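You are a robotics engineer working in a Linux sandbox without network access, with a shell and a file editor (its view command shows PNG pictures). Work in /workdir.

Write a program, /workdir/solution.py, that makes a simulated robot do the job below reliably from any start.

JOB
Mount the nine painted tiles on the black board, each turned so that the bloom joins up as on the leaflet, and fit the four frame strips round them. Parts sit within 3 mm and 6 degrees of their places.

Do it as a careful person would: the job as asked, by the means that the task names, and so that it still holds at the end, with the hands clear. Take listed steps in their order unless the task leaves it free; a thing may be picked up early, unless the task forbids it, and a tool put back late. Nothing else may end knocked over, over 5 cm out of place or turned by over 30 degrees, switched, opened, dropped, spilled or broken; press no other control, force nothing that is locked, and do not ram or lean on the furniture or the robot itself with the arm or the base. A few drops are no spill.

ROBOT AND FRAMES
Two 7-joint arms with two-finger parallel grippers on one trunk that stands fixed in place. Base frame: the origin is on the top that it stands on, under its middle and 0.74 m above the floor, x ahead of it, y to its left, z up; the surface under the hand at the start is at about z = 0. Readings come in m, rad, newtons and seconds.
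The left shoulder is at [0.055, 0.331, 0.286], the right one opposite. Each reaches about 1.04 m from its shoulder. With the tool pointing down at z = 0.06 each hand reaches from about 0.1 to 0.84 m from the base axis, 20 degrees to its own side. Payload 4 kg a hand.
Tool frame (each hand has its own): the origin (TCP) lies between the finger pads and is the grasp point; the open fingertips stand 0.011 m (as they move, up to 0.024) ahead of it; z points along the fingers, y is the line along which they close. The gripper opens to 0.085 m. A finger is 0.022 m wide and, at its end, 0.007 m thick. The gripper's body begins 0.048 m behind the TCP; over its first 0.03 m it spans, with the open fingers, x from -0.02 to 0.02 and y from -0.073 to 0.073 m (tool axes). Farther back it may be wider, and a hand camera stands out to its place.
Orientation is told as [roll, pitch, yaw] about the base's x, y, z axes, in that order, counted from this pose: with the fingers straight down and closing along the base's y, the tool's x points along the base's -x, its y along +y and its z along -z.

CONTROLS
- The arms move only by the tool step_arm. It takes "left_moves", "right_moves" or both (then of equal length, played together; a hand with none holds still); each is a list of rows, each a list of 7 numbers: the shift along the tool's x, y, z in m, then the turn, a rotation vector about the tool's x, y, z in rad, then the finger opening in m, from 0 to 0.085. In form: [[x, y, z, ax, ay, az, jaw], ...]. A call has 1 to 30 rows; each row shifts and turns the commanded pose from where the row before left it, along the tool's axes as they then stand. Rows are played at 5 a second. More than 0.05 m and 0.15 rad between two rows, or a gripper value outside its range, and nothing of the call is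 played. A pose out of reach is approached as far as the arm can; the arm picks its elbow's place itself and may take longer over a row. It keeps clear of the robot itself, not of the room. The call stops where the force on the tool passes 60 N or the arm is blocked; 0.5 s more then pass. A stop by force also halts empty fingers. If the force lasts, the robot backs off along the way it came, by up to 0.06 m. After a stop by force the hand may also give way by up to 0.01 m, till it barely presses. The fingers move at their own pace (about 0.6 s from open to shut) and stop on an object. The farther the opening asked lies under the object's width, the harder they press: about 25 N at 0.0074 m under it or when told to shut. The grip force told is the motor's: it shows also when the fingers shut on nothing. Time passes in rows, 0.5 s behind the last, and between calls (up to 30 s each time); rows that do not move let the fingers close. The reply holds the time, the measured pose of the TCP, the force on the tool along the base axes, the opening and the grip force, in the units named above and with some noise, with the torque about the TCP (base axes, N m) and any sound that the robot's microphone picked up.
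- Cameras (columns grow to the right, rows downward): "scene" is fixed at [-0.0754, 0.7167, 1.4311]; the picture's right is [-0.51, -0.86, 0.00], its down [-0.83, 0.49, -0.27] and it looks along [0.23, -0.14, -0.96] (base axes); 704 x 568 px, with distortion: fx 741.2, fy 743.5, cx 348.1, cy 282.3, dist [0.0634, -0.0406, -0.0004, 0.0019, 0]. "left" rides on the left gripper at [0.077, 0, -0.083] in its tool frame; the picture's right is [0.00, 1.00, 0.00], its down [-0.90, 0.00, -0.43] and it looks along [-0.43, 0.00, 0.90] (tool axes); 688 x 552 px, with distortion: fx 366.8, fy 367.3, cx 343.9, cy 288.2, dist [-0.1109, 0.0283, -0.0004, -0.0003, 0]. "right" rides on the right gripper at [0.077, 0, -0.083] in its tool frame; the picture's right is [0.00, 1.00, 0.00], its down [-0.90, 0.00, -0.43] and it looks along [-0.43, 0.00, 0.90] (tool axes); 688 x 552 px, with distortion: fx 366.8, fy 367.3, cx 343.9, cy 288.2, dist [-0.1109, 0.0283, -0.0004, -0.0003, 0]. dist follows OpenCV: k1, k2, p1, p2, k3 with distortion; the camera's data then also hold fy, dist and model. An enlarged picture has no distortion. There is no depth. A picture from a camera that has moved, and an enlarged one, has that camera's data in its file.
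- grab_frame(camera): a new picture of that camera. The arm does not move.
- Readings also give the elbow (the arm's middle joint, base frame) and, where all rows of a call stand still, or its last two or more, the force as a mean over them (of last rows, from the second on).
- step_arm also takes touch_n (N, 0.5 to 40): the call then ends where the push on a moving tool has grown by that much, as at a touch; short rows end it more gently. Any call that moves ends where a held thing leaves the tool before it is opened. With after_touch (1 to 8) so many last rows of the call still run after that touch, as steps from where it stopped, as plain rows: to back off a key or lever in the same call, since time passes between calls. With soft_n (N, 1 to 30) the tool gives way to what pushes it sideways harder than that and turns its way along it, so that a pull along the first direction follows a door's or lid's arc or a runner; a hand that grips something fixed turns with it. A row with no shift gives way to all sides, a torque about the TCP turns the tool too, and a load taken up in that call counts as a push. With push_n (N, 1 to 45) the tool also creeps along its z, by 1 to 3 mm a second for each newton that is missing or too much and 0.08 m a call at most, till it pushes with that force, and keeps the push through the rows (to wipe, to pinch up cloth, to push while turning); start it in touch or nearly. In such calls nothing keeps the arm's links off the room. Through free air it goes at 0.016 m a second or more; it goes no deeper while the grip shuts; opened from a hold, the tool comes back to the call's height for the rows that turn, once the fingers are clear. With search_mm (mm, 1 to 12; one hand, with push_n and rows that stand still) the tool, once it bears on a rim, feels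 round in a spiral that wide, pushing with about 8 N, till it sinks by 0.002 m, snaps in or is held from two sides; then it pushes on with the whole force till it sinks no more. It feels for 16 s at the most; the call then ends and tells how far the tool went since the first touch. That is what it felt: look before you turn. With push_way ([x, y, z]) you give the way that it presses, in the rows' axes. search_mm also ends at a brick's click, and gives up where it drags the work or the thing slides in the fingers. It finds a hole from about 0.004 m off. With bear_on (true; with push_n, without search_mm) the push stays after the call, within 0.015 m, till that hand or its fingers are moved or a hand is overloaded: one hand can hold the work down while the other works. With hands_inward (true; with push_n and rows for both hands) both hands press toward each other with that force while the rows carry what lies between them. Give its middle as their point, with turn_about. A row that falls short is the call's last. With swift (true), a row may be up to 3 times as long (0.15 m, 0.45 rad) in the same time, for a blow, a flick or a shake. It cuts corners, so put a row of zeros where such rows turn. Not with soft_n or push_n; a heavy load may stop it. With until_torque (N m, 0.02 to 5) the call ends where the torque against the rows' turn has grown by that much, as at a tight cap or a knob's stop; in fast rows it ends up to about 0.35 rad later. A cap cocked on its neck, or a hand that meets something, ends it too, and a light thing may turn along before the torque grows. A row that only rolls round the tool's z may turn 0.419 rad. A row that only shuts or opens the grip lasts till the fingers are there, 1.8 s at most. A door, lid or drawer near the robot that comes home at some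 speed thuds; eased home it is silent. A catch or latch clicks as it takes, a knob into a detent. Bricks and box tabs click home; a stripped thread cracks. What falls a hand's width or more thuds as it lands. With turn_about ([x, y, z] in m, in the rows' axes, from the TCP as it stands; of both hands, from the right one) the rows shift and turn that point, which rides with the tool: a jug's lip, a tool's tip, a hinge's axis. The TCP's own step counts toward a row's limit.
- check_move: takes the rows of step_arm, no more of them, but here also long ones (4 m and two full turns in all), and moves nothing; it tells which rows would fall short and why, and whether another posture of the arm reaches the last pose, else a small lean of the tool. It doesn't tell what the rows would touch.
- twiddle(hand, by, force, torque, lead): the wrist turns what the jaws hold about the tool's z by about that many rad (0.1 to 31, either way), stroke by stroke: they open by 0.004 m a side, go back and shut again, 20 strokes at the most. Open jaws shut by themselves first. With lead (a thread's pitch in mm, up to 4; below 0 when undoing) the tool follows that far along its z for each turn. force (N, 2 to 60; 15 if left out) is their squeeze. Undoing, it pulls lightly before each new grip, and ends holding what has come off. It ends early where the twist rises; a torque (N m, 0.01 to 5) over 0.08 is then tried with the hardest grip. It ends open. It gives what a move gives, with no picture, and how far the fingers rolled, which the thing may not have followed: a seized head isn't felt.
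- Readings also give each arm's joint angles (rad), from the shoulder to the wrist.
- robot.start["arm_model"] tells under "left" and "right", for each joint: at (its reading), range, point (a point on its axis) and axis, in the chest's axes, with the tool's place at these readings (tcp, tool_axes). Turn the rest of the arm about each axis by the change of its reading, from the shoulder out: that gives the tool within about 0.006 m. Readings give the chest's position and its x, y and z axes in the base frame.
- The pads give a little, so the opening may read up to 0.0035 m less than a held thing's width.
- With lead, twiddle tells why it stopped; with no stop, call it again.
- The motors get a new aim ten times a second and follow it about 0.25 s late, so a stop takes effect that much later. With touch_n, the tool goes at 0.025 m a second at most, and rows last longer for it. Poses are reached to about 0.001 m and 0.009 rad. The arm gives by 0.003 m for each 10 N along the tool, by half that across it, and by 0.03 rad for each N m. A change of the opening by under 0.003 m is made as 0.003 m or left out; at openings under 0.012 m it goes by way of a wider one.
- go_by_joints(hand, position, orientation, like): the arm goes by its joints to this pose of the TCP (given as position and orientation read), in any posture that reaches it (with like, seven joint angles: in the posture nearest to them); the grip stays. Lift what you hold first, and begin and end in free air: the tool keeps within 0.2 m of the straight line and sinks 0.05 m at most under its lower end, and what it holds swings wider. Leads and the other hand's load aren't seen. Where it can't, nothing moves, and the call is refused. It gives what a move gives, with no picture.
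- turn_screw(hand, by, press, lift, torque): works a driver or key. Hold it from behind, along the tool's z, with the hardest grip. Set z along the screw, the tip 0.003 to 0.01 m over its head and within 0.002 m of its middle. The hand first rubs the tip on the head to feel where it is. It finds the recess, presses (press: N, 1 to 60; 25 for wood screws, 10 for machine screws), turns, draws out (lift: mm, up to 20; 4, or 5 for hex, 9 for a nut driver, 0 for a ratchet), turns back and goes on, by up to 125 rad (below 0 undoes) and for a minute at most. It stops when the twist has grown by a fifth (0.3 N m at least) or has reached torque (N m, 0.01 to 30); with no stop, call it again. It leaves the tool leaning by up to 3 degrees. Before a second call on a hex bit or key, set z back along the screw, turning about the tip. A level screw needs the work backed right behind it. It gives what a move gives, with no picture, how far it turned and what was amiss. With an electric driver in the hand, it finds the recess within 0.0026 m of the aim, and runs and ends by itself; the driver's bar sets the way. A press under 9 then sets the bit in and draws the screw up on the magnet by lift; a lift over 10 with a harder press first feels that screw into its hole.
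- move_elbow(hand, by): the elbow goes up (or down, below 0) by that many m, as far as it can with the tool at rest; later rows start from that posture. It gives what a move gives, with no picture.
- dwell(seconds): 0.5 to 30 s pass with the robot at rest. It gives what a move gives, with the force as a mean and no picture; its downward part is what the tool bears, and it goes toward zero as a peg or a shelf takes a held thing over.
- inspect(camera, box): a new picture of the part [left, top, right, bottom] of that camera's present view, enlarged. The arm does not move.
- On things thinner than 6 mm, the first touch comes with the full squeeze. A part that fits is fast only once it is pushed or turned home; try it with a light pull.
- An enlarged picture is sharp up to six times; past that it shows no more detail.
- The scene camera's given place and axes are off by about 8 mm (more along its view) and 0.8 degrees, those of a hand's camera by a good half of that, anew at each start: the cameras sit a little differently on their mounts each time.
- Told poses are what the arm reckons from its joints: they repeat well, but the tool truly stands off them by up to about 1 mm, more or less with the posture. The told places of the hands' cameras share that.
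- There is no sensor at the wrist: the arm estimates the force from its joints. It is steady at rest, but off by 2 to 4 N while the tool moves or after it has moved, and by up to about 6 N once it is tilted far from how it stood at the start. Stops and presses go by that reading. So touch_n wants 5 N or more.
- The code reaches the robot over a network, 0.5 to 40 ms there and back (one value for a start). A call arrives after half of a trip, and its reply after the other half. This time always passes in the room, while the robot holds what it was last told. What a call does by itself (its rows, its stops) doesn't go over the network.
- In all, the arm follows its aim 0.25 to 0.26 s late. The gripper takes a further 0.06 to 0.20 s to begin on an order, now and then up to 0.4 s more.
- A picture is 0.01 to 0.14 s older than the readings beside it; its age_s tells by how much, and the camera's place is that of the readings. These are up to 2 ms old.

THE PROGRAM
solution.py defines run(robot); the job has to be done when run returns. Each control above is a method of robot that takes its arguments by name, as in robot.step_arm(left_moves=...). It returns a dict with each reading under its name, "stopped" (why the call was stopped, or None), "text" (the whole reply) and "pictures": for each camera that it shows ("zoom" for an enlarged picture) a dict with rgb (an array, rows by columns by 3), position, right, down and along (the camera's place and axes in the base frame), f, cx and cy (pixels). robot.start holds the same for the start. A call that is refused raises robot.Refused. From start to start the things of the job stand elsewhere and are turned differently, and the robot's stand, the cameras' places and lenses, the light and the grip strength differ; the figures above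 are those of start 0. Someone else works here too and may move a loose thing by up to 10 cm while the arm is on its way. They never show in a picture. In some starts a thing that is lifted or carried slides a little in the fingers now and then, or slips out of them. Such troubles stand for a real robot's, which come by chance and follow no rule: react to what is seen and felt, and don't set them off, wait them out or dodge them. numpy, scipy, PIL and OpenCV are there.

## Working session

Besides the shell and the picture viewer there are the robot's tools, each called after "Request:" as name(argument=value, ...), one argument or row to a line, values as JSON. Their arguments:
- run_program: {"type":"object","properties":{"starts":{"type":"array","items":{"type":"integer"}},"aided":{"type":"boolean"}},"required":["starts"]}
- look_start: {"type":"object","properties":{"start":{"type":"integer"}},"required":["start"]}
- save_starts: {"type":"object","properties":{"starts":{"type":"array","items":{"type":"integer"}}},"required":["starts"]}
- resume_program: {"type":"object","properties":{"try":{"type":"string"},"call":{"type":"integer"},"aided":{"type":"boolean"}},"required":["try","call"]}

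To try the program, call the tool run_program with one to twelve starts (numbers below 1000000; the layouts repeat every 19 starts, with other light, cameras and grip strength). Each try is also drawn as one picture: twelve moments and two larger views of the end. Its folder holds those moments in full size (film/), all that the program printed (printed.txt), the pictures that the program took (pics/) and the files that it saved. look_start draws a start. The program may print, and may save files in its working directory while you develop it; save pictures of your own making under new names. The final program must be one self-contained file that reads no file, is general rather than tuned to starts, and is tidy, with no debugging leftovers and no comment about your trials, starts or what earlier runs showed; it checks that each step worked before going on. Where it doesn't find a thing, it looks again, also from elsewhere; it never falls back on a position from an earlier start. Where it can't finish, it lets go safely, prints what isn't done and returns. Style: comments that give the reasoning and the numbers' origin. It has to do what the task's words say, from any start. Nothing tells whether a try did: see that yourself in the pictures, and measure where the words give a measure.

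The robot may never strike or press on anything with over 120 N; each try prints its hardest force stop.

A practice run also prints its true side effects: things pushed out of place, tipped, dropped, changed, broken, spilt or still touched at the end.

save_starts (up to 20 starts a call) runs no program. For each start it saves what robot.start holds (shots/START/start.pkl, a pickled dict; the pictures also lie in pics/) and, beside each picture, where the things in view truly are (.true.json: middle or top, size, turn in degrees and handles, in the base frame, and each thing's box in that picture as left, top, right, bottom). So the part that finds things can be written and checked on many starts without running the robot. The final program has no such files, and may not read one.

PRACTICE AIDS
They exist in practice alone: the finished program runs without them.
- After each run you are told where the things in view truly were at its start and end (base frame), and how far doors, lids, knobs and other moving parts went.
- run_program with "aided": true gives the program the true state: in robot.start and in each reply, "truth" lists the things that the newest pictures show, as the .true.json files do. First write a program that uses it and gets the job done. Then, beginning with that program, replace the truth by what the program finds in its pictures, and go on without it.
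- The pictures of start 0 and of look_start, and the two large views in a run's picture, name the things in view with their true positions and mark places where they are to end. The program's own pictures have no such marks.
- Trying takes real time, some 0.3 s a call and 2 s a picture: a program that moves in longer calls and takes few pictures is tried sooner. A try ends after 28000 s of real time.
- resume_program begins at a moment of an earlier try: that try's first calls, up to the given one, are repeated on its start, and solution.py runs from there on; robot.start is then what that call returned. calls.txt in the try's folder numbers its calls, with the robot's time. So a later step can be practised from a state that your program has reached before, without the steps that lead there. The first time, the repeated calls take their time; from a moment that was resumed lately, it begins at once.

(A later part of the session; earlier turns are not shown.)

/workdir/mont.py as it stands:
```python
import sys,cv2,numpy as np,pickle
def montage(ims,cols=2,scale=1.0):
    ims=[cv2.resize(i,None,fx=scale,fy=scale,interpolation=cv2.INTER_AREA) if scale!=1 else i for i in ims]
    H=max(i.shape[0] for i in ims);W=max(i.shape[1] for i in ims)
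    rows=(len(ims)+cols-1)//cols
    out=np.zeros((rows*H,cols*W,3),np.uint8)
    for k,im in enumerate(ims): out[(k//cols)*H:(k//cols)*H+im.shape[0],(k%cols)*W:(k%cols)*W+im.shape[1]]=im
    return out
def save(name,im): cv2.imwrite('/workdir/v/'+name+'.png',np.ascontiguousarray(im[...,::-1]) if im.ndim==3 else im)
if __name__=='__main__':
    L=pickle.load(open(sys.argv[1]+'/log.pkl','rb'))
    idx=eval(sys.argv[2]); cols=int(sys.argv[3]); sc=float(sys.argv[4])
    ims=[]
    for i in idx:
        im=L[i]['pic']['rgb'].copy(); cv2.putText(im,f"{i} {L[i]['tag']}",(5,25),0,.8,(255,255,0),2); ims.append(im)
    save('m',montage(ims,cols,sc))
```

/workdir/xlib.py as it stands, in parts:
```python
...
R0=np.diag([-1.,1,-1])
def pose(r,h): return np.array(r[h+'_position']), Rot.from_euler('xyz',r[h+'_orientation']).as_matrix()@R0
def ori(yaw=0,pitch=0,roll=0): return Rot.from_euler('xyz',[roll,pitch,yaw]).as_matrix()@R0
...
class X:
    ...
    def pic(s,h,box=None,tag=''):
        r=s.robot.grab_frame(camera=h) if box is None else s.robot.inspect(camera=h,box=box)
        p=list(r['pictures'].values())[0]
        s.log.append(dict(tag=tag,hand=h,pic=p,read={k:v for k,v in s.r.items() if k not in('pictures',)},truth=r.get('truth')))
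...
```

View /workdir/v/m.png

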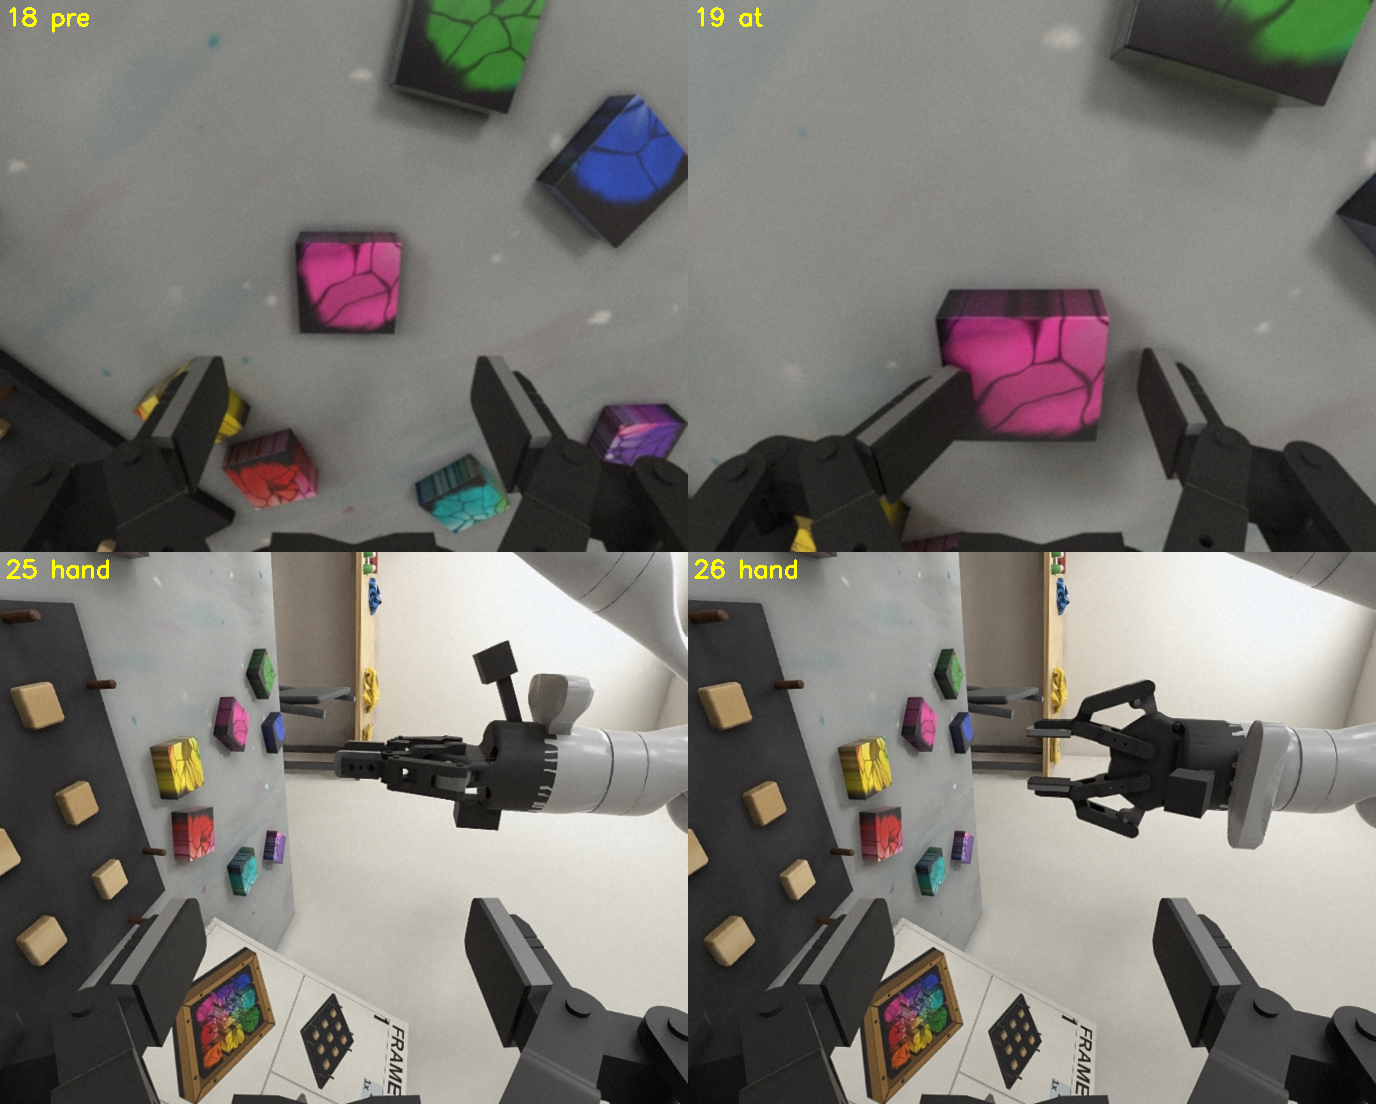

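```bash
cd /workdir; python3 mont.py runs/004_start7 "[1,11,14,16]" 2 1
```

```text
(no output)
```

View /workdir/v/m.png

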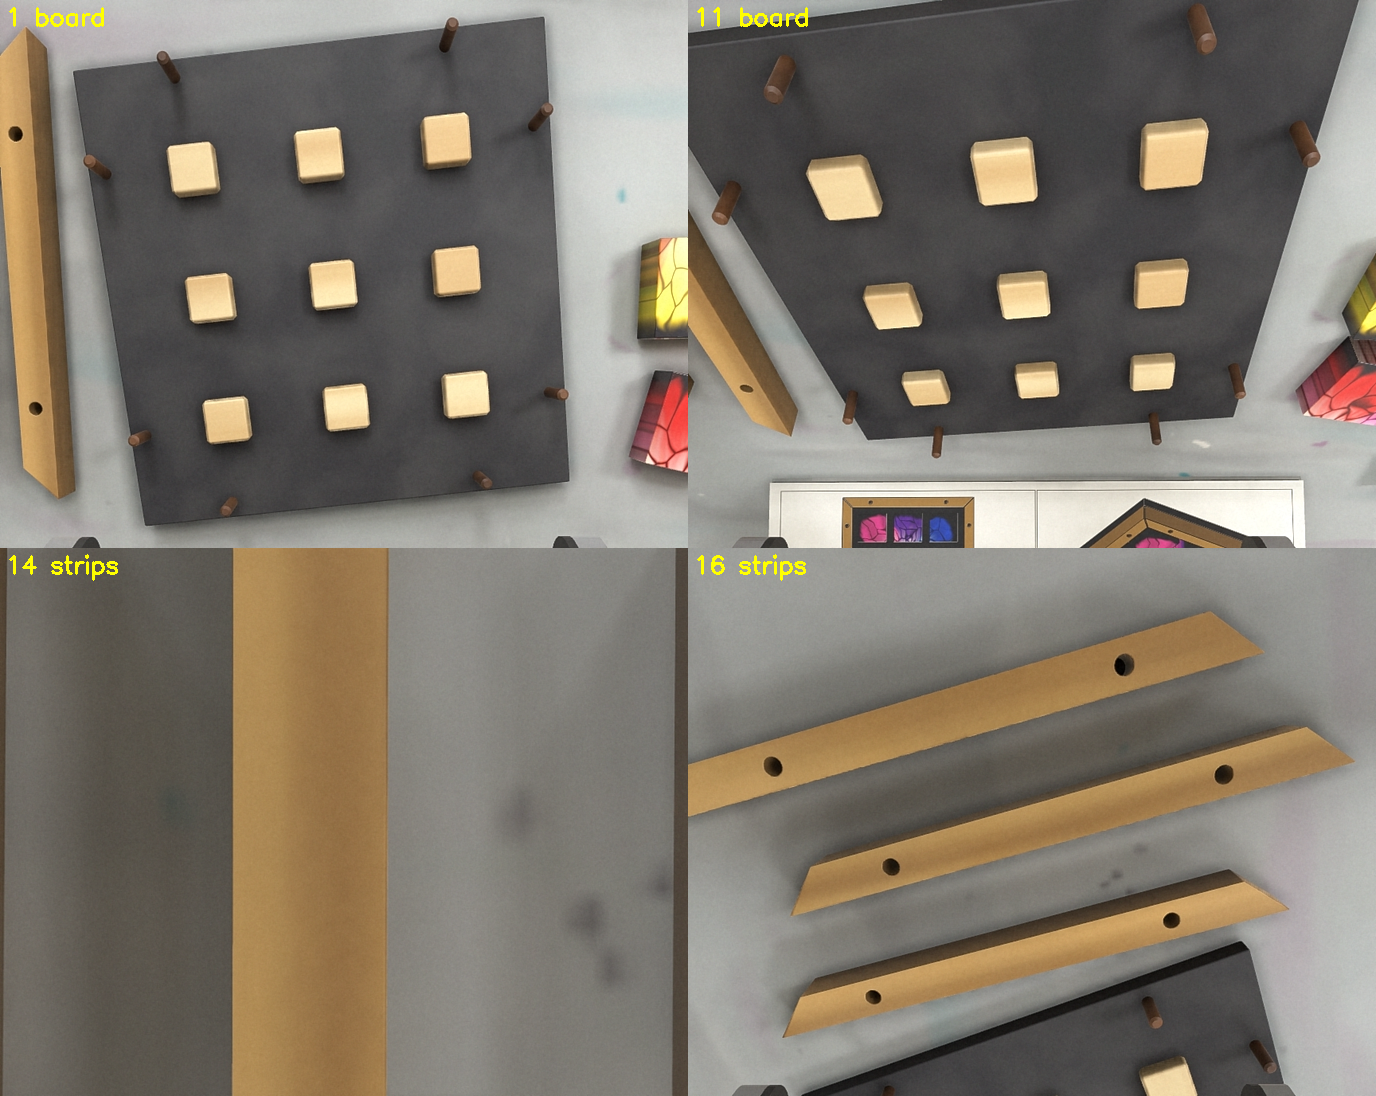

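```bash
cd /workdir; cat > geo.py <<'E'
import numpy as np, cv2, pickle
from scipy.spatial.transform import Rotation as Rot
from scipy.optimize import least_squares
from mont import *
def T6(v):
    M=np.eye(4); M[:3,:3]=Rot.from_rotvec(v[3:]).as_matrix(); M[:3,3]=v[:3]; return M
def ap(M,P): return P@M[:3,:3].T+M[:3,3]
class V:
    def __init__(s,p):
        rgb=p['rgb']; s.f=p['f']; s.c=np.array([p['cx'],p['cy']]); s.zoom='dist' not in p
        if 'dist' in p:
            K=np.array([[p['f'],0,p['cx']],[0,p['fy'],p['cy']],[0,0,1]]); K2=K.copy(); K2[1,1]=p['f']
            rgb=cv2.remap(rgb,*cv2.initUndistortRectifyMap(K,np.array(p['dist']),None,K2,rgb.shape[1::-1],cv2.CV_32FC1),cv2.INTER_CUBIC)
        s.rgb=rgb; s.T=np.eye(4); s.T[:3,:3]=Rot.from_matrix(np.c_[p['right'],p['down'],p['along']]).as_matrix(); s.T[:3,3]=p['position']
        g=cv2.GaussianBlur(rgb.astype(np.float32),(0,0),0.7)
        s.lum=g.mean(2); s.warm=g[...,0]-g[...,2]; s.chroma=100*s.warm/(g[...,0]+g[...,2]+20)
    def proj(s,P,d=np.eye(4)):
        Q=ap(np.linalg.inv(s.T@d),P); return Q[:,:2]/Q[:,2:]*s.f+s.c
def box(w,l,z0,z1): return np.array([[a*w/2,b*l/2,z] for a in(-1,1) for b in(-1,1) for z in(z0,z1)])
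def cyl(r,z0,z1,n=16):
    a=np.arange(n)*2*np.pi/n; return np.array([[r*np.cos(t),r*np.sin(t),z] for t in a for z in (z0,z1)])
def edges(v,uv,img,sign,rad,step=3):
    idx=cv2.convexHull(uv.astype(np.float32),returnPoints=False)[:,0]; cen=uv[idx].mean(0); out=[]
    for i,j in zip(idx,np.roll(idx,-1)):
        L=np.linalg.norm(uv[j]-uv[i])
        if L<1: continue
        n=np.array([uv[j,1]-uv[i,1],uv[i,0]-uv[j,0]])/L
        if n@(uv[i]-cen)<0: n=-n
        k=max(1,int(L/step))
        for t in (np.arange(k)+.5)/k: out.append((i,j,t,*n,*(uv[i]*(1-t)+uv[j]*t)))
    o=np.array(out); s=np.arange(-rad,rad+.01,.5)
    P=o[:,None,5:7]+s[None,:,None]*o[:,None,3:5]
    pr=cv2.remap(img,P[...,0].astype(np.float32),P[...,1].astype(np.float32),cv2.INTER_LINEAR,borderMode=cv2.BORDER_CONSTANT,borderValue=np.nan)
    g=sign*(pr[:,:-2]-pr[:,2:]); ok=np.isfinite(g).all(1); g=np.nan_to_num(g); k=g[:,1:-1].argmax(1)+1; r=np.arange(len(k))
    a,b,c=g[r,k-1],g[r,k],g[r,k+1]; off=s[k+1]+.5*np.clip(.5*(a-c)/np.minimum(a-2*b+c,-1e-6),-1,1)
    ok&=(b>3)&((o[:,6]<340)|v.zoom)
    return o[ok,0].astype(int),o[ok,1].astype(int),o[ok,2],o[ok,3:5],(o[:,5:7]+off[:,None]*o[:,3:5])[ok]
E
cat > fitboard.py <<'E'
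from geo import *
L=pickle.load(open('runs/004_start7/log.pkl','rb'))
vs=[V(l['pic']) for l in L if l['tag']=='board']
names='x y yaw z th W pitch pw ph ch da db dr dt gb gp gd zx zy nx ny'.split()
x0=np.r_[0.362,-0.074,np.radians(-84),0,0.010,0.244,0.066,0.024,0.008,0.002,0.07,0.112,0.003,0.035,0,0,0,0,0,0,0,np.zeros(6)]
def model(x):
    d=dict(zip(names,x)); M=T6([d['x'],d['y'],d['z'],0,0,d['yaw']]); S=[(box(d['W'],d['W'],0,d['th']),'lum',-1,d['gb'])]
    for i in(-1,0,1):
        for j in(-1,0,1):
            top=d['th']+d['ph']; w=d['pw']; c=d['ch']
            S.append((np.r_[box(w,w,d['th'],top-c),box(w-2*c,w-2*c,top,top)]+[i*d['pitch'],j*d['pitch'],0],'chroma',1,d['gp']))
    for a in(-1,1):
        for b in(-1,1):
            for p in ([a*d['da'],b*d['db'],0],[b*d['db'],a*d['da'],0]): S.append((np.r_[cyl(d['dr'],d['th'],d['dt']-.001),cyl(d['dr']-.001,d['dt']-.001,d['dt'])]+p,'chroma',1,d['gd']))
    return [(ap(M,s[0]),*s[1:]) for s in S]
x=x0.copy()
def pr(v,P,x): return v.proj(P,T6(x[-6:]))+(x[17:19] if v.zoom else 0)
for rad in (14,10,6,4,3,3):
    obs=[]
    for v in vs:
        for k,(P,im,sg,_) in enumerate(model(x)):
            if rad>8 and k>9: continue
            obs.append((v,k,edges(v,pr(v,P,x),getattr(v,im),sg,rad*(1.5 if v.zoom else 1))))
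    def res(x):
        S=model(x); r=[]
        for v,k,(i,j,t,n,q) in obs:
            uv=pr(v,S[k][0],x); r.append((((uv[i]*(1-t[:,None])+uv[j]*t[:,None])-q)*n).sum(1)+S[k][3])
        w=np.zeros(len(x)); w[3]=1e3; w[5]=1e6; w[19:21]=1
        if rad>8: w[3:19]=1e6
        return np.r_[np.concatenate(r),(x-x0)*w]
    s=least_squares(res,x,loss='cauchy',f_scale=rad/6,x_scale='jac',max_nfev=30); x=s.x
    print(rad,np.median(abs(s.fun)),{n:round(float(a*1e3),2) for n,a in zip(names,x)},np.round(x[-6:]*1e3,2))
ims=[]
for v in vs[1::2]:
    im=cv2.resize(v.rgb,None,fx=2,fy=2)
    for P,*_ in model(x):
        cv2.polylines(im,[np.int32(cv2.convexHull(((pr(v,P,x)+.5)*2-.5).astype(np.float32))*16)],True,(0,255,0),1,cv2.LINE_AA,4)
    ims.append(im)
save('m',ims[5])
E
python3 fitboard.py
```

```text
14 0.3848021678779512 {'x': 364.13, 'y': -74.66, 'yaw': -1459.23, 'z': 1.97, 'th': 10.0, 'W': 244.0, 'pitch': 66.0, 'pw': 25.08, 'ph': 9.43, 'ch': 2.0, 'da': 70.0, 'db': 112.0, 'dr': 3.0, 'dt': 35.0, 'gb': -0.0, 'gp': 0.0, 'gd': 0.0, 'zx': 0.0, 'zy': 0.0, 'nx': 0.0, 'ny': 0.0} [ 2.06  3.78  2.67  2.07  3.26 -2.03]
10 0.4135265417950604 {'x': 364.14, 'y': -74.65, 'yaw': -1459.17, 'z': 1.98, 'th': 10.0, 'W': 244.0, 'pitch': 66.0, 'pw': 25.02, 'ph': 9.47, 'ch': 2.0, 'da': 70.0, 'db': 112.0, 'dr': 3.0, 'dt': 35.0, 'gb': -0.0, 'gp': 0.0, 'gd': -0.0, 'zx': 0.0, 'zy': 0.0, 'nx': -0.0, 'ny': -0.0} [ 2.11  3.77  2.65  2.07  3.21 -2.14]
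6 0.3468932057258699 {'x': 364.14, 'y': -74.65, 'yaw': -1458.92, 'z': 1.46, 'th': 10.85, 'W': 244.0, 'pitch': 66.03, 'pw': 23.96, 'ph': 10.12, 'ch': 3.43, 'da': 70.1, 'db': 113.02, 'dr': 3.08, 'dt': 32.95, 'gb': -312.64, 'gp': 1214.53, 'gd': -749.38, 'zx': 310.84, 'zy': 408.37, 'nx': -0.0, 'ny': 0.0} [ 2.13  3.63  2.62  1.12  3.52 -2.14]
4 0.31782604093520783 {'x': 364.15, 'y': -74.66, 'yaw': -1458.59, 'z': 1.49, 'th': 10.8, 'W': 244.0, 'pitch': 66.03, 'pw': 23.98, 'ph': 10.06, 'ch': 3.38, 'da': 70.08, 'db': 113.03, 'dr': 3.15, 'dt': 32.96, 'gb': -324.08, 'gp': 1260.22, 'gd': -761.45, 'zx': 359.52, 'zy': 399.45, 'nx': 0.0, 'ny': -0.0} [ 2.15  3.6   2.66  1.11  3.6  -2.46]
3 0.3102104117597734 {'x': 364.16, 'y': -74.66, 'yaw': -1458.43, 'z': 1.51, 'th': 10.76, 'W': 244.0, 'pitch': 66.04, 'pw': 24.0, 'ph': 10.06, 'ch': 3.39, 'da': 70.08, 'db': 113.02, 'dr': 3.14, 'dt': 32.93, 'gb': -324.3, 'gp': 1259.73, 'gd': -772.58, 'zx': 373.71, 'zy': 398.66, 'nx': -0.0, 'ny': 0.0} [ 2.13  3.57  2.67  1.04  3.68 -2.63]
3 0.3124855111744276 {'x': 364.16, 'y': -74.66, 'yaw': -1458.45, 'z': 1.5, 'th': 10.78, 'W': 244.0, 'pitch': 66.04, 'pw': 24.0, 'ph': 10.04, 'ch': 3.37, 'da': 70.08, 'db': 113.03, 'dr': 3.13, 'dt': 32.94, 'gb': -324.79, 'gp': 1260.02, 'gd': -749.18, 'zx': 374.07, 'zy': 397.25, 'nx': 0.0, 'ny': -0.0} [ 2.14  3.56  2.67  1.02  3.66 -2.61]
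```

View /workdir/v/m.png

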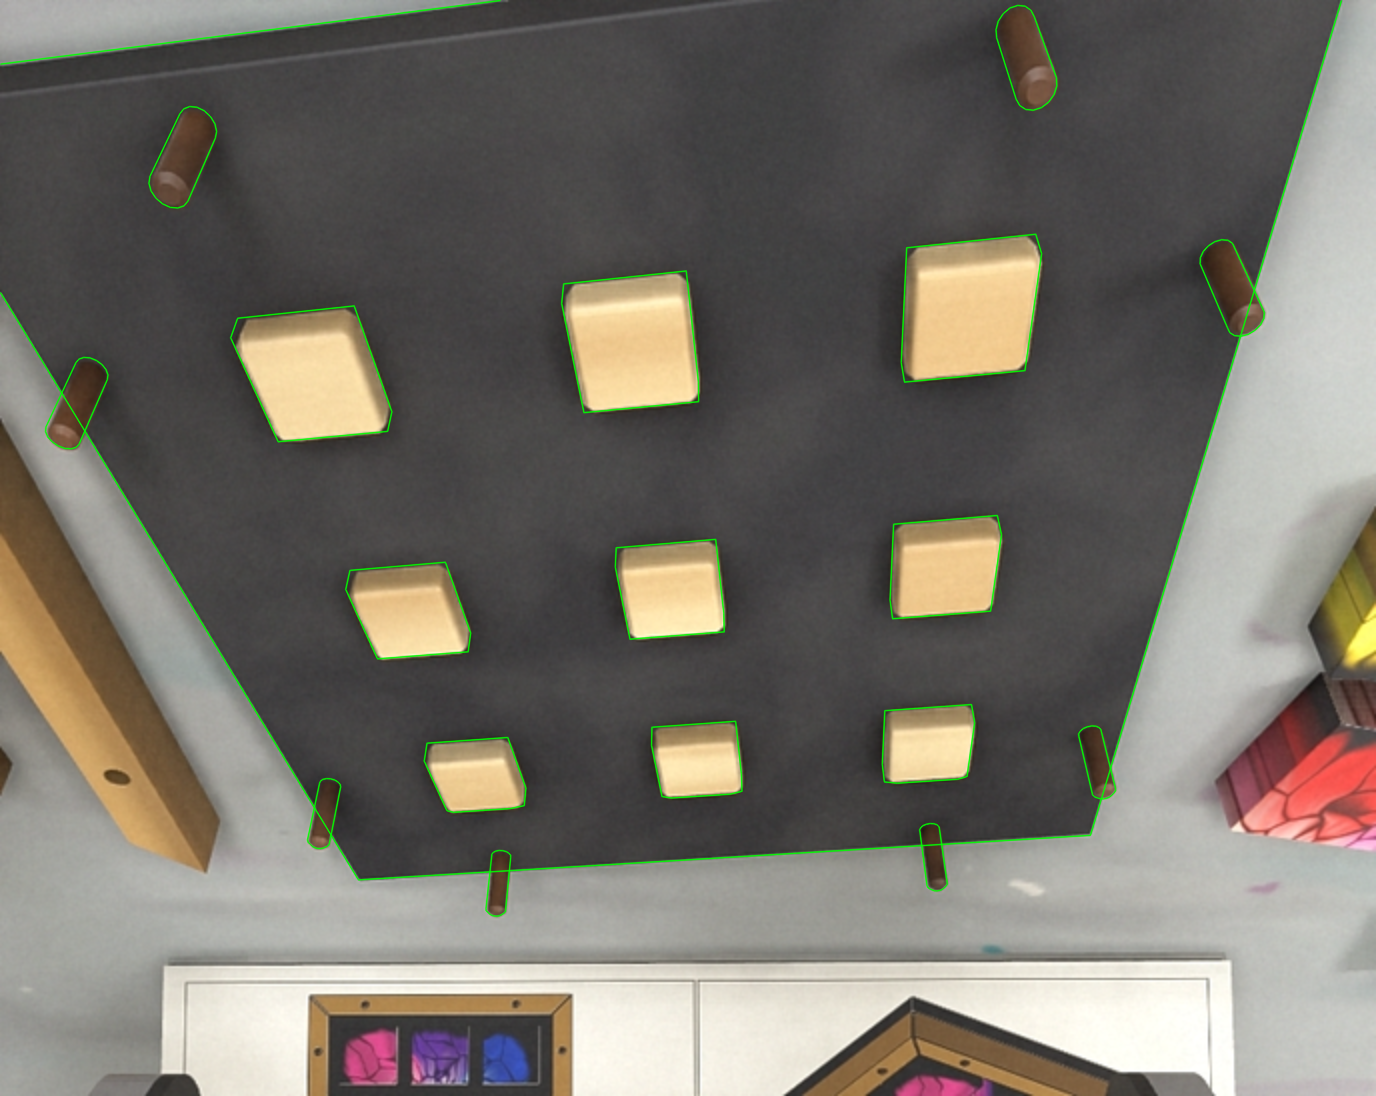

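```bash
cd /workdir; sed -i "s/s.c=np.array(\[p\['cx'\],p\['cy'\]\])/s.c=np.array([p['cx'],p['cy']])-.5/; s/K=np.array(\[\[p\['f'\],0,p\['cx'\]\],\[0,p\['fy'\],p\['cy'\]\]/K=np.array([[p['f'],0,p['cx']-.5],[0,p['fy'],p['cy']-.5]/" geo.py
cat > fit2.py <<'E'
from geo import *
L=pickle.load(open('runs/004_start7/log.pkl','rb'))
LL=[l for l in L if l['tag']=='board']
vs=[V(l['pic']) for l in LL]
S=[(box(.244,.244,0,.012),'lum',-1,0)]
for i in(-1,0,1):
    for j in(-1,0,1): S.append((np.r_[box(.024,.024,.012,.0195),box(.019,.019,.022,.022)]+[i*.066,j*.066,0],'chroma',1,1))
for a in(-1,1):
    for b in(-1,1):
        for p in ([a*.07,b*.113,0],[b*.113,a*.07,0]): S.append((np.r_[cyl(.003,.012,.034),cyl(.002,.034,.035)]+p,'chroma',1,2))
M=T6([.36416,-.07466,0,0,0,-1.45845]); S=[(ap(M,s[0]),*s[1:]) for s in S]
d0=np.array([2.14,3.56,2.67,1.02,3.66,-2.61])*1e-3
n=len(vs)//2
for free in (0,1):
  x=np.r_[np.tile(d0,n),np.zeros(6),0,0,0]
  def pr(a,P,x):
    v=vs[a]; uv=v.proj(P,T6(x[a//2*6:a//2*6+6])); return (uv-v.c)*(1+x[-3])+v.c+x[-2:]*v.f
  for rad in (6,4,3):
    obs=[(a,k,edges(v,pr(a,P,x),getattr(v,im),sg,rad*(1.5 if v.zoom else 1))) for a,v in enumerate(vs) for k,(P,im,sg,_) in enumerate(S)]
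    def res(x):
        r=[]
        for a,k,(i,j,t,nn,q) in obs:
            uv=pr(a,S[k][0],x); r.append((((uv[i]*(1-t[:,None])+uv[j]*t[:,None])-q)*nn).sum(1)+x[6*n+S[k][3]+3*(a%2)])
        return np.r_[np.concatenate(r),x[-3:]*(0 if free else 1e6)]
    s=least_squares(res,x,loss='cauchy',f_scale=.7,x_scale='jac',max_nfev=20); x=s.x
  print(np.median(abs(s.fun)),np.round(x[6*n:],4))
  Ts=[vs[2*a].T@T6(x[6*a:6*a+6]) for a in range(n)]
  for a in range(n): print(np.round(x[6*a:6*a+6]*1e3,2), np.round((vs[2*a].T[:3,3]-vs[2*a+1].T[:3,3])*1e3,2))
  def res2(y):
    r=[]
    for a in range(n):
        E=np.linalg.inv(vs[2*a].T@T6(y[:6]))@T6([y[6],y[7],y[9],0,0,y[8]])@Ts[a]
        r+=[*(E[:3,3]+E[:3,2]*.3-[0,0,.3]),*(Rot.from_matrix(E[:3,:3]).as_rotvec()*.15)]
    return np.array(r)*1e3
  s=least_squares(res2,np.zeros(10)); print(np.round(s.x*1e3,2)); print(np.round(s.fun.reshape(-1,6),2)); print(ap(T6([s.x[6],s.x[7],s.x[9],0,0,s.x[8]]),M[None,:3,3]))
E
python3 fit2.py
```

```text
0.21994719347366326 [-0.163   1.1111 -0.6848 -0.1889  1.0506 -0.6989  0.     -0.     -0.    ]
[ 2.51  3.94  2.62  3.27  1.63 -3.36] [0. 0. 0.]
[ 1.49  3.65  3.12  2.62  3.39 -1.55] [0. 0. 0.]
[ 1.96  2.68  2.42 -0.55  3.29 -2.5 ] [0. 0. 0.]
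[ 3.01  3.76  3.    3.42  0.06 -3.88] [0. 0. 0.]
[ 3.06  4.64  2.61  4.66 -0.15 -2.27] [0. 0. 0.]
[1.26 3.29 2.78 2.41 3.63 0.36] [0. 0. 0.]
[ 2.76  3.49  2.54  2.22 -0.41  2.34  0.21  2.21 -5.49  0.16]
[[ 0.13 -0.02 -0.11  0.16  0.19 -0.04]
 [-0.16  0.01  0.33  0.06  0.01  0.02]
 [ 0.21  0.22 -0.2  -0.41  0.2   0.02]
 [-0.12 -0.25  0.2   0.18 -0.28 -0.19]
 [ 0.25  0.27 -0.2  -0.01 -0.04  0.04]
 [-0.31 -0.22 -0.01  0.03 -0.08  0.16]]
[[ 3.63954108e-01 -7.44484314e-02  1.62067000e-04]]
0.22131621513393052 [-1.6550e-01  1.1087e+00 -6.8070e-01 -1.9710e-01  1.0464e+00 -7.0130e-01
  7.0000e-04 -1.0000e-04 -1.0000e-04]
[ 2.48  3.85  2.39  3.16  1.66 -3.37] [0. 0. 0.]
[ 1.49  3.64  2.95  2.72  3.34 -1.55] [0. 0. 0.]
[ 1.97  2.58  2.22 -0.71  3.21 -2.52] [0. 0. 0.]
[ 2.93  3.67  2.81  3.29  0.19 -3.77] [0. 0. 0.]
[ 2.99  4.61  2.45  4.7   0.06 -2.27] [0. 0. 0.]
[1.26 3.29 2.64 2.56 3.6  0.33] [0. 0. 0.]
[ 2.73  3.42  2.39  2.21 -0.34  2.27  0.2   2.18 -5.4   0.13]
[[ 0.13 -0.02 -0.15  0.14  0.18 -0.05]
 [-0.16  0.01  0.34  0.08  0.    0.02]
 [ 0.22  0.21 -0.23 -0.43  0.18  0.01]
 [-0.14 -0.25  0.2   0.16 -0.27 -0.17]
 [ 0.24  0.28 -0.17  0.   -0.01  0.03]
 [-0.31 -0.23  0.01  0.05 -0.09  0.15]]
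[[ 3.63948491e-01 -7.44460105e-02  1.26668825e-04]]
```

```bash
cd /workdir; cat xlib.py - > solution.py <<'E'
def run(robot):
    x=X(robot)
    def go(h,p,R=None,**k): return x.go(h,p,R,fromcmd=True,**k)
    go('right',[0.35,-0.3,0.25],ori())
    R=ori(np.radians(55))
    go('left',[0.348,0.26,0.1],R); x.pic('left',tag='pre')
    go('left',[0.348,0.26,0.05],R,n=5,jaw=.075)
    go('left',[0.348,0.26,0.027],R,n=5); x.pic('left',tag='at')
    go('left',[0.348,0.26,0.027],R,jaw=0.04,n=1); x.pic('left',tag='closed')
    go('left',[0.348,0.26,0.1],R,n=8); x.pic('left',tag='held');x.pic('left',[200,250,490,480],tag='held')
    go('left',[0.35,0.22,0.25],R)
    go('left',[0.35,0.12,0.3],ori(0,0,-1.4))
    go('right',[0.37,-0.07,0.3],ori(0,0,1.57))
    x.pic('right',tag='under');x.pic('right',[260,120,430,260],tag='under')
    go('right',[0.37,-0.07,0.24],ori(0,0,1.57))
    x.pic('right',tag='under')
    go('left',[0.35,0.12,0.24],ori(0.001,0,0))
    x.pic('right',tag='hand');x.pic('right',[300,80,688,340],tag='hand')
    go('left',[0.35,0.12,0.24],ori(np.pi/2,0,0))
    x.pic('right',tag='hand');x.pic('right',[300,80,688,340],tag='hand')
    go('right',[0.35,-0.25,0.3],ori())
    go('right',[0.3,-0.45,0.3],ori())
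    R=ori(np.radians(96.4))
    go('left',[0.362,-0.074,0.12],R); x.pic('left',tag='hover')
    go('left',[0.362,-0.074,0.065],R,n=6); x.pic('left',tag='hover')
    for k in range(1,7): go('left',[0.362+k*0.0003,-0.074,0.065],R,settle=0)
    for k in range(1,7): go('left',[0.362,-0.074+k*0.0003,0.065],R,settle=0)
    for k in range(1,7): go('left',[0.362,-0.074,0.065],ori(np.radians(96.4)+k*.002),settle=0)
    go('left',[0.362,-0.074,0.065],R)
    print(go('left',[0.362,-0.074,0.034],R,n=15,settle=0,touch_n=8)['text']); x.pic('left',tag='down')
    print(robot.dwell(seconds=1)['text'])
    x.cmd['left']=pose(x.r,'left')
    go('left',x.cmd['left'][0],jaw=0.058,n=1); x.pic('left',tag='open')
    go('left',[0.362,-0.074,0.12],R,n=12); x.pic('left',tag='after')
    x.save()
E
```

```text
(no output)
```

Request:
run_program(
  starts=[7],
)

```text
start 7: the program ran to its end; ended at 65 s after 56 calls; force stops 0; side effects: none; picture: runs/005_start7/film.png
truly, at the start (base frame, m): black mounting board middle [0.362, -0.074, 0.018], turned -84.0 degrees; blue bloom tile middle [0.375, 0.403, 0.01], turned 108.0 degrees; purple bloom tile middle [0.572, 0.36, 0.01], turned 144.0 degrees; pink bloom tile middle [0.348, 0.26, 0.01], turned -35.0 degrees; teal bloom tile middle [0.547, 0.231, 0.01], turned 6.0 degrees; white bloom tile middle [0.089, 0.232, 0.01], turned -145.0 degrees; red bloom tile middle [0.439, 0.13, 0.01], turned 167.0 degrees; green bloom tile middle [0.281, 0.366, 0.01], turned 133.0 degrees; yellow bloom tile middle [0.364, 0.124, 0.01], turned -89.0 degrees; orange bloom tile middle [0.158, 0.09, 0.01], turned 0.0 degrees; oak frame strip middle [0.358, -0.235, 0.011], turned 0.0 degrees; oak frame strip middle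 [0.328, -0.29, 0.011], turned 0.0 degrees; oak frame strip middle [0.358, -0.339, 0.011], turned -1.0 degrees; oak frame strip middle [0.225, -0.418, 0.011], turned -179.0 degrees; leaflet middle [0.663, -0.066, 0.133], turned -90.0 degrees; painted clock face middle [0.358, -0.585, 0.048], turned -90.0 degrees
truly, at the end (base frame, m): black mounting board middle [0.362, -0.074, 0.018], turned -84.0 degrees; blue bloom tile middle [0.375, 0.403, 0.01], turned 108.0 degrees; purple bloom tile middle [0.572, 0.36, 0.01], turned 144.0 degrees; pink bloom tile middle [0.362, -0.074, 0.023], turned 6.0 degrees; teal bloom tile middle [0.547, 0.231, 0.01], turned 6.0 degrees; white bloom tile middle [0.089, 0.232, 0.01], turned -145.0 degrees; red bloom tile middle [0.439, 0.13, 0.01], turned 167.0 degrees; green bloom tile middle [0.281, 0.366, 0.01], turned 133.0 degrees; yellow bloom tile middle [0.364, 0.124, 0.01], turned -89.0 degrees; orange bloom tile middle [0.158, 0.09, 0.01], turned 0.0 degrees; oak frame strip middle [0.358, -0.235, 0.011], turned 0.0 degrees; oak frame strip middle [0.328, -0.29, 0.011], turned 0.0 degrees; oak frame strip middle [0.358, -0.339, 0.011], turned -1.0 degrees; oak frame strip middle [0.225, -0.418, 0.011], turned -179.0 degrees; painted clock face middle [0.358, -0.585, 0.048], turned -90.0 degrees; leaflet middle [0.663, -0.066, 0.133], turned -90.0 degrees
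] err [-0.3 -0.5  1.3] [-3.2  1.7  0.5] None [2.2, -0.5, -0.8] 0.0519 43.3 [0.552, 0.843, -0.637, 1.607, 0.602, 0.895, 0.045] 54.7
go left [ 0.362 -0.074  0.034] err [-0.7 -0.2  7.1] [-1.  -0.1  0.5] stopped in row 15 (left hand): the force on the tool changed by as much as was asked; the commanded pose now lies on the row's line, as far along as the tool got [1.8, -0.6, 2.4] 0.0519 44.1 [0.569, 0.88, -0.606, 1.621, 0.628, 0.841, 0.024] 58.1
time_s: 58.1
left_position: [0.3613, -0.0742, 0.0411]
left_orientation: [0.0, 0.001, 1.683]
left_contact_force: [1.8, -0.6, 2.4]
left_torque: [0.17, -0.03, 0.15]
left_opening: 0.0519
left_grip_force: 44.1
left_joint angles: [0.569, 0.88, -0.606, 1.621, 0.628, 0.841, 0.024]
left_elbow: [0.335, 0.1621, 0.557]
right_position: [0.2998, -0.4496, 0.2994]
right_orientation: [0.0, -0.002, 0.0]
right_contact_force: [-0.5, 1.3, 0.9]
right_torque: [-0.25, -0.01, -0.06]
right_opening: 0.0853
right_grip_force: 0.0
right_joint angles: [-1.599, 0.78, -2.053, 1.934, 0.675, 1.621, 2.576]
right_elbow: [0.0372, -0.622, 0.589]
left joints allow a turn about the tool's z of: [3.491, -4.363]
chest position: [0.0, -0.0001, 0.2858]
chest axes: [[1.0, 0.0, 0.0], [0.0, 1.0, 0.0], [0.0, 0.0, 1.0]]
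stopped in row 15 (left hand): the force on the tool changed by as much as was asked; the commanded pose now lies on the row's line, as far along as the tool got
time_s: 59.7
left_position: [0.3614, -0.0742, 0.0411]
left_orientation: [0.0, 0.001, 1.683]
left_contact_force: [1.7, -0.4, 2.0]
left_mean force: [1.69, -0.36, 2.07]
left_torque: [0.17, 0.0, 0.16]
left_opening: 0.0519
left_grip_force: 43.8
left_joint angles: [0.569, 0.88, -0.606, 1.621, 0.627, 0.841, 0.024]
left_elbow: [0.335, 0.1621, 0.557]
right_position: [0.2998, -0.4496, 0.2994]
right_orientation: [0.0, -0.002, 0.0]
right_contact_force: [-0.6, 1.4, 0.9]
right_mean force: [-0.57, 1.36, 0.88]
right_torque: [-0.27, -0.04, -0.07]
right_opening: 0.0853
right_grip_force: 0.2
right_joint angles: [-1.599, 0.78, -2.053, 1.934, 0.675, 1.621, 2.576]
right_elbow: [0.0372, -0.622, 0.589]
chest position: [0.0, -0.0001, 0.2858]
chest axes: [[1.0, 0.0, 0.0], [0.0, 1.0, 0.0], [0.0, 0.0, 1.0]]
go left [ 0.3613 -0.0742  0.0411] err [ 0.   0.  -0.1] [-0.2  2.   1. ] None [1.2, -0.6, 1.5] 0.0577 0.1 [0.569, 0.88, -0.606, 1.621, 0.627, 0.841, 0.024] 61.4
go left [ 0.362 -0.074  0.12 ] err [ 0.6  0.4 -0.2] [-1.  -0.1  0.5] None [0.6, -1.4, -1.6] 0.0577 0.1 [0.529, 0.763, -0.675, 1.557, 0.534, 1.012, 0.101] 64.8
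```

```bash
cd /workdir; grep ^go runs/005_start7/printed.txt | sed 's/None//' | cut -c1-190; python3 mont.py runs/005_start7 "[4,6,9,11]" 2 1; cp v/m.png v/m1.png;  python3 mont.py runs/005_start7 "[1,2,12,13,14,16]" 3 0.66
```

```text
go right [ 0.35 -0.3   0.25] err [ 0.1 -0.2  0. ] [ 0. -2.  0.]  [-0.1, 1.5, 0.2] 0.0853 0.0 [-1.112, 0.459, -1.632, 1.998, 0.492, 1.215, 2.429] 1.8
go left [0.348 0.26  0.1  ] err [-0.6 -0.5  0.3] [-2.5  1.7  0.1]  [1.2, -1.4, 0.8] 0.0853 0.0 [-0.058, 0.37, -0.367, 2.272, 0.25, 0.538, 1.679] 4.1
go left [0.348 0.26  0.05 ] err [-1.1 -0.6  0.2] [-2.5  1.7  0.1]  [0.5, -1.1, 0.4] 0.0751 0.0 [0.038, 0.504, -0.255, 2.327, 0.361, 0.346, 1.578] 6.1
go left [0.348 0.26  0.027] err [-0.7 -0.2  0.5] [-2.5  1.7  0.1]  [0.9, -1.6, 1.2] 0.0751 0.0 [0.089, 0.571, -0.19, 2.342, 0.403, 0.258, 1.541] 8.0
go left [0.348 0.26  0.027] err [-0.6 -0.2  0.8] [-0.8  0.6  0.1]  [1.2, -1.7, 1.4] 0.0519 43.8 [0.089, 0.571, -0.19, 2.344, 0.403, 0.257, 1.541] 9.4
go left [0.348 0.26  0.1  ] err [-0.5 -0.3  0.5] [-2.5  1.7  0.1]  [0.1, -1.1, -1.9] 0.0519 43.8 [-0.075, 0.372, -0.387, 2.271, 0.265, 0.541, 1.665] 12.0
go left [0.35 0.22 0.25] err [-0.5 -0.2  0.1] [-2.5  1.7  0.1]  [-0.3, -0.5, -2.5] 0.0519 43.8 [-0.115, 0.101, -0.513, 1.963, 0.052, 1.091, 1.761] 13.8
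go left [0.35 0.12 0.3 ] err [-0.7  0.3 -0.2] [-0.  7.  5.]  [0.3, -0.5, -2.0] 0.0519 43.4 [-1.107, 1.581, -1.812, 2.29, 0.606, 0.515, 2.372] 19.0
go right [ 0.37 -0.07  0.3 ] err [ 0.3 -0.5 -0.2] [-4.  3. -2.]  [-1.8, 1.5, 3.2] 0.0853 0.0 [-0.96, 1.66, -1.662, 2.278, 0.473, 0.286, 2.658] 22.4
go right [ 0.37 -0.07  0.24] err [ 0.4  0.  -0.7] [ 1. -0. -2.]  [-2.6, 3.0, 2.9] 0.0853 0.0 [-0.977, 1.817, -1.546, 2.267, 0.639, 0.323, 2.688] 23.8
go left [0.35 0.12 0.24] err [-0.3  0.1  0.1] [-2.  2.  1.]  [0.8, -2.2, -0.5] 0.0519 43.5 [-0.312, 0.562, -1.4, 1.843, 0.583, 1.25, 1.878] 27.0
go left [0.35 0.12 0.24] err [-0.5  0.1  0. ] [ 0.   2.  -5.8]  [-0.4, -1.2, -0.4] 0.0519 44.0 [-0.11, 0.323, -0.941, 1.848, 0.288, 1.115, 0.641] 30.4
go right [ 0.35 -0.25  0.3 ] err [ 0.2  0.4 -0.1] [-2. -2. -0.]  [-0.4, 0.7, 0.1] 0.0853 0.1 [-0.969, 0.466, -1.723, 1.855, 0.471, 1.384, 2.276] 33.8
go right [ 0.3  -0.45  0.3 ] err [-0.4  0.2 -0.6] [ 0. -2.  0.]  [-0.5, 1.1, 0.8] 0.0853 0.0 [-1.6, 0.782, -2.053, 1.936, 0.677, 1.621, 2.578] 35.9
go left [ 0.362 -0.074  0.12 ] err [-0.2  0.   0.7] [-3.2  1.7 -0.5]  [1.1, -0.7, -0.6] 0.0519 44.1 [0.531, 0.759, -0.674, 1.559, 0.529, 1.011, 0.103] 38.1
go left [ 0.362 -0.074  0.065] err [-0.8 -0.3  0.6] [-1.2  1.9 -0.5]  [1.2, -0.3, 0.0] 0.0519 43.6 [0.552, 0.843, -0.637, 1.607, 0.602, 0.895, 0.044] 40.2
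go left [ 0.3623 -0.074   0.065 ] err [-1.1 -0.4  0.8] [-3.2  1.7 -0.5]  [1.2, -0.3, 0.1] 0.0519 44.3 [0.552, 0.843, -0.637, 1.607, 0.602, 0.895, 0.044] 41.0
go left [ 0.3626 -0.074   0.065 ] err [-0.3 -0.2  0.5] [-1.2  1.9  1.5]  [0.4, -0.1, 0.4] 0.0519 43.5 [0.55, 0.845, -0.637, 1.604, 0.602, 0.895, 0.045] 41.8
go left [ 0.3629 -0.074   0.065 ] err [-0.7 -0.2  0.6] [-1.2  1.9 -0.5]  [0.5, 0.0, 0.3] 0.0519 44.0 [0.55, 0.845, -0.637, 1.606, 0.602, 0.895, 0.045] 42.5
go left [ 0.3632 -0.074   0.065 ] err [-0.9 -0.2  0.6] [-1.2  1.9 -0.5]  [0.5, -0.1, 0.4] 0.0519 44.3 [0.55, 0.845, -0.637, 1.606, 0.602, 0.895, 0.045] 43.2
go left [ 0.3635 -0.074   0.065 ] err [ 0.  -0.3  0.5] [-1.2  1.9  1.5]  [0.5, -0.8, 0.1] 0.0519 43.9 [0.548, 0.846, -0.637, 1.602, 0.602, 0.897, 0.049] 44.0
go left [ 0.3638 -0.074   0.065 ] err [-0.4 -0.3  0.6] [-1.2  1.9 -0.5]  [0.5, -0.9, 0.1] 0.0519 43.9 [0.55, 0.845, -0.637, 1.602, 0.602, 0.897, 0.047] 44.7
go left [ 0.362  -0.0737  0.065 ] err [-0.5 -0.6  0.5] [-1.  -0.1 -0.5]  [2.0, -0.8, -0.4] 0.0519 44.0 [0.552, 0.843, -0.637, 1.607, 0.604, 0.894, 0.044] 45.4
go left [ 0.362  -0.0734  0.065 ] err [-0.3  0.2  0.6] [-3.2  1.7 -0.5]  [1.8, -1.0, -0.1] 0.0519 43.5 [0.55, 0.841, -0.637, 1.611, 0.602, 0.892, 0.044] 46.2
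go left [ 0.362  -0.0731  0.065 ] err [-0.4 -0.1  0.6] [-1.2  1.9 -0.5]  [1.8, -1.0, -0.1] 0.0519 43.5 [0.55, 0.841, -0.637, 1.611, 0.602, 0.892, 0.044] 46.9
go left [ 0.362  -0.0728  0.065 ] err [-0.4 -0.4  0.5] [-1.2  1.9 -0.5]  [1.9, -1.0, -0.3] 0.0519 43.9 [0.55, 0.843, -0.637, 1.611, 0.602, 0.892, 0.044] 47.6
go left [ 0.362  -0.0725  0.065 ] err [-0.6  0.2  0.3] [-3.2  1.7 -0.5]  [2.1, -0.8, -0.2] 0.0519 44.1 [0.548, 0.841, -0.637, 1.614, 0.604, 0.89, 0.044] 48.4
go left [ 0.362  -0.0722  0.065 ] err [-0.4 -0.1  0.5] [-3.2  1.7 -0.5]  [1.9, -0.9, -0.3] 0.0519 43.5 [0.548, 0.841, -0.637, 1.613, 0.604, 0.89, 0.044] 49.1
go left [ 0.362 -0.074  0.065] err [-0.5 -0.1  0.1] [-1.2  1.9 -2.5]  [2.1, -0.4, 0.0] 0.0519 44.0 [0.552, 0.845, -0.635, 1.607, 0.602, 0.894, 0.044] 49.9
go left [ 0.362 -0.074  0.065] err [-0.5  0.   0.2] [-1.2  1.9 -4.5]  [2.1, -0.3, -0.1] 0.0519 43.7 [0.552, 0.843, -0.635, 1.607, 0.602, 0.894, 0.044] 50.6
go left [ 0.362 -0.074  0.065] err [-0.5  0.   0.3] [-1.2  1.9 -6.5]  [2.0, -0.5, -0.2] 0.0519 43.7 [0.552, 0.843, -0.635, 1.607, 0.602, 0.894, 0.044] 51.3
go left [ 0.362 -0.074  0.065] err [-0.5  0.   0.1] [-2.2  1.7  0.5]  [2.4, -0.5, 0.4] 0.0519 43.6 [0.553, 0.843, -0.634, 1.607, 0.6, 0.892, 0.037] 52.1
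go left [ 0.362 -0.074  0.065] err [-0.4  0.   0.2] [-3.2  1.6 -1.5]  [2.5, -0.5, 0.4] 0.0519 44.0 [0.553, 0.843, -0.634, 1.607, 0.6, 0.892, 0.037] 52.8
go left [ 0.362 -0.074  0.065] err [-0.5  0.   0.1] [-2.2  1.7 -3.5]  [2.3, -0.6, 0.4] 0.0519 44.1 [0.553, 0.843, -0.634, 1.607, 0.6, 0.892, 0.037] 53.5
go left [ 0.362 -0.074  0.065] err [-0.3 -0.5  1.3] [-3.2  1.7  0.5]  [2.2, -0.5, -0.8] 0.0519 43.3 [0.552, 0.843, -0.637, 1.607, 0.602, 0.895, 0.045] 54.7
go left [ 0.362 -0.074  0.034] err [-0.7 -0.2  7.1] [-1.  -0.1  0.5] stopped in row 15 (left hand): the force on the tool changed by as much as was asked; the commanded pose now lies on the 
go left [ 0.3613 -0.0742  0.0411] err [ 0.   0.  -0.1] [-0.2  2.   1. ]  [1.2, -0.6, 1.5] 0.0577 0.1 [0.569, 0.88, -0.606, 1.621, 0.627, 0.841, 0.024] 61.4
go left [ 0.362 -0.074  0.12 ] err [ 0.6  0.4 -0.2] [-1.  -0.1  0.5]  [0.6, -1.4, -1.6] 0.0577 0.1 [0.529, 0.763, -0.675, 1.557, 0.534, 1.012, 0.101] 64.8
```

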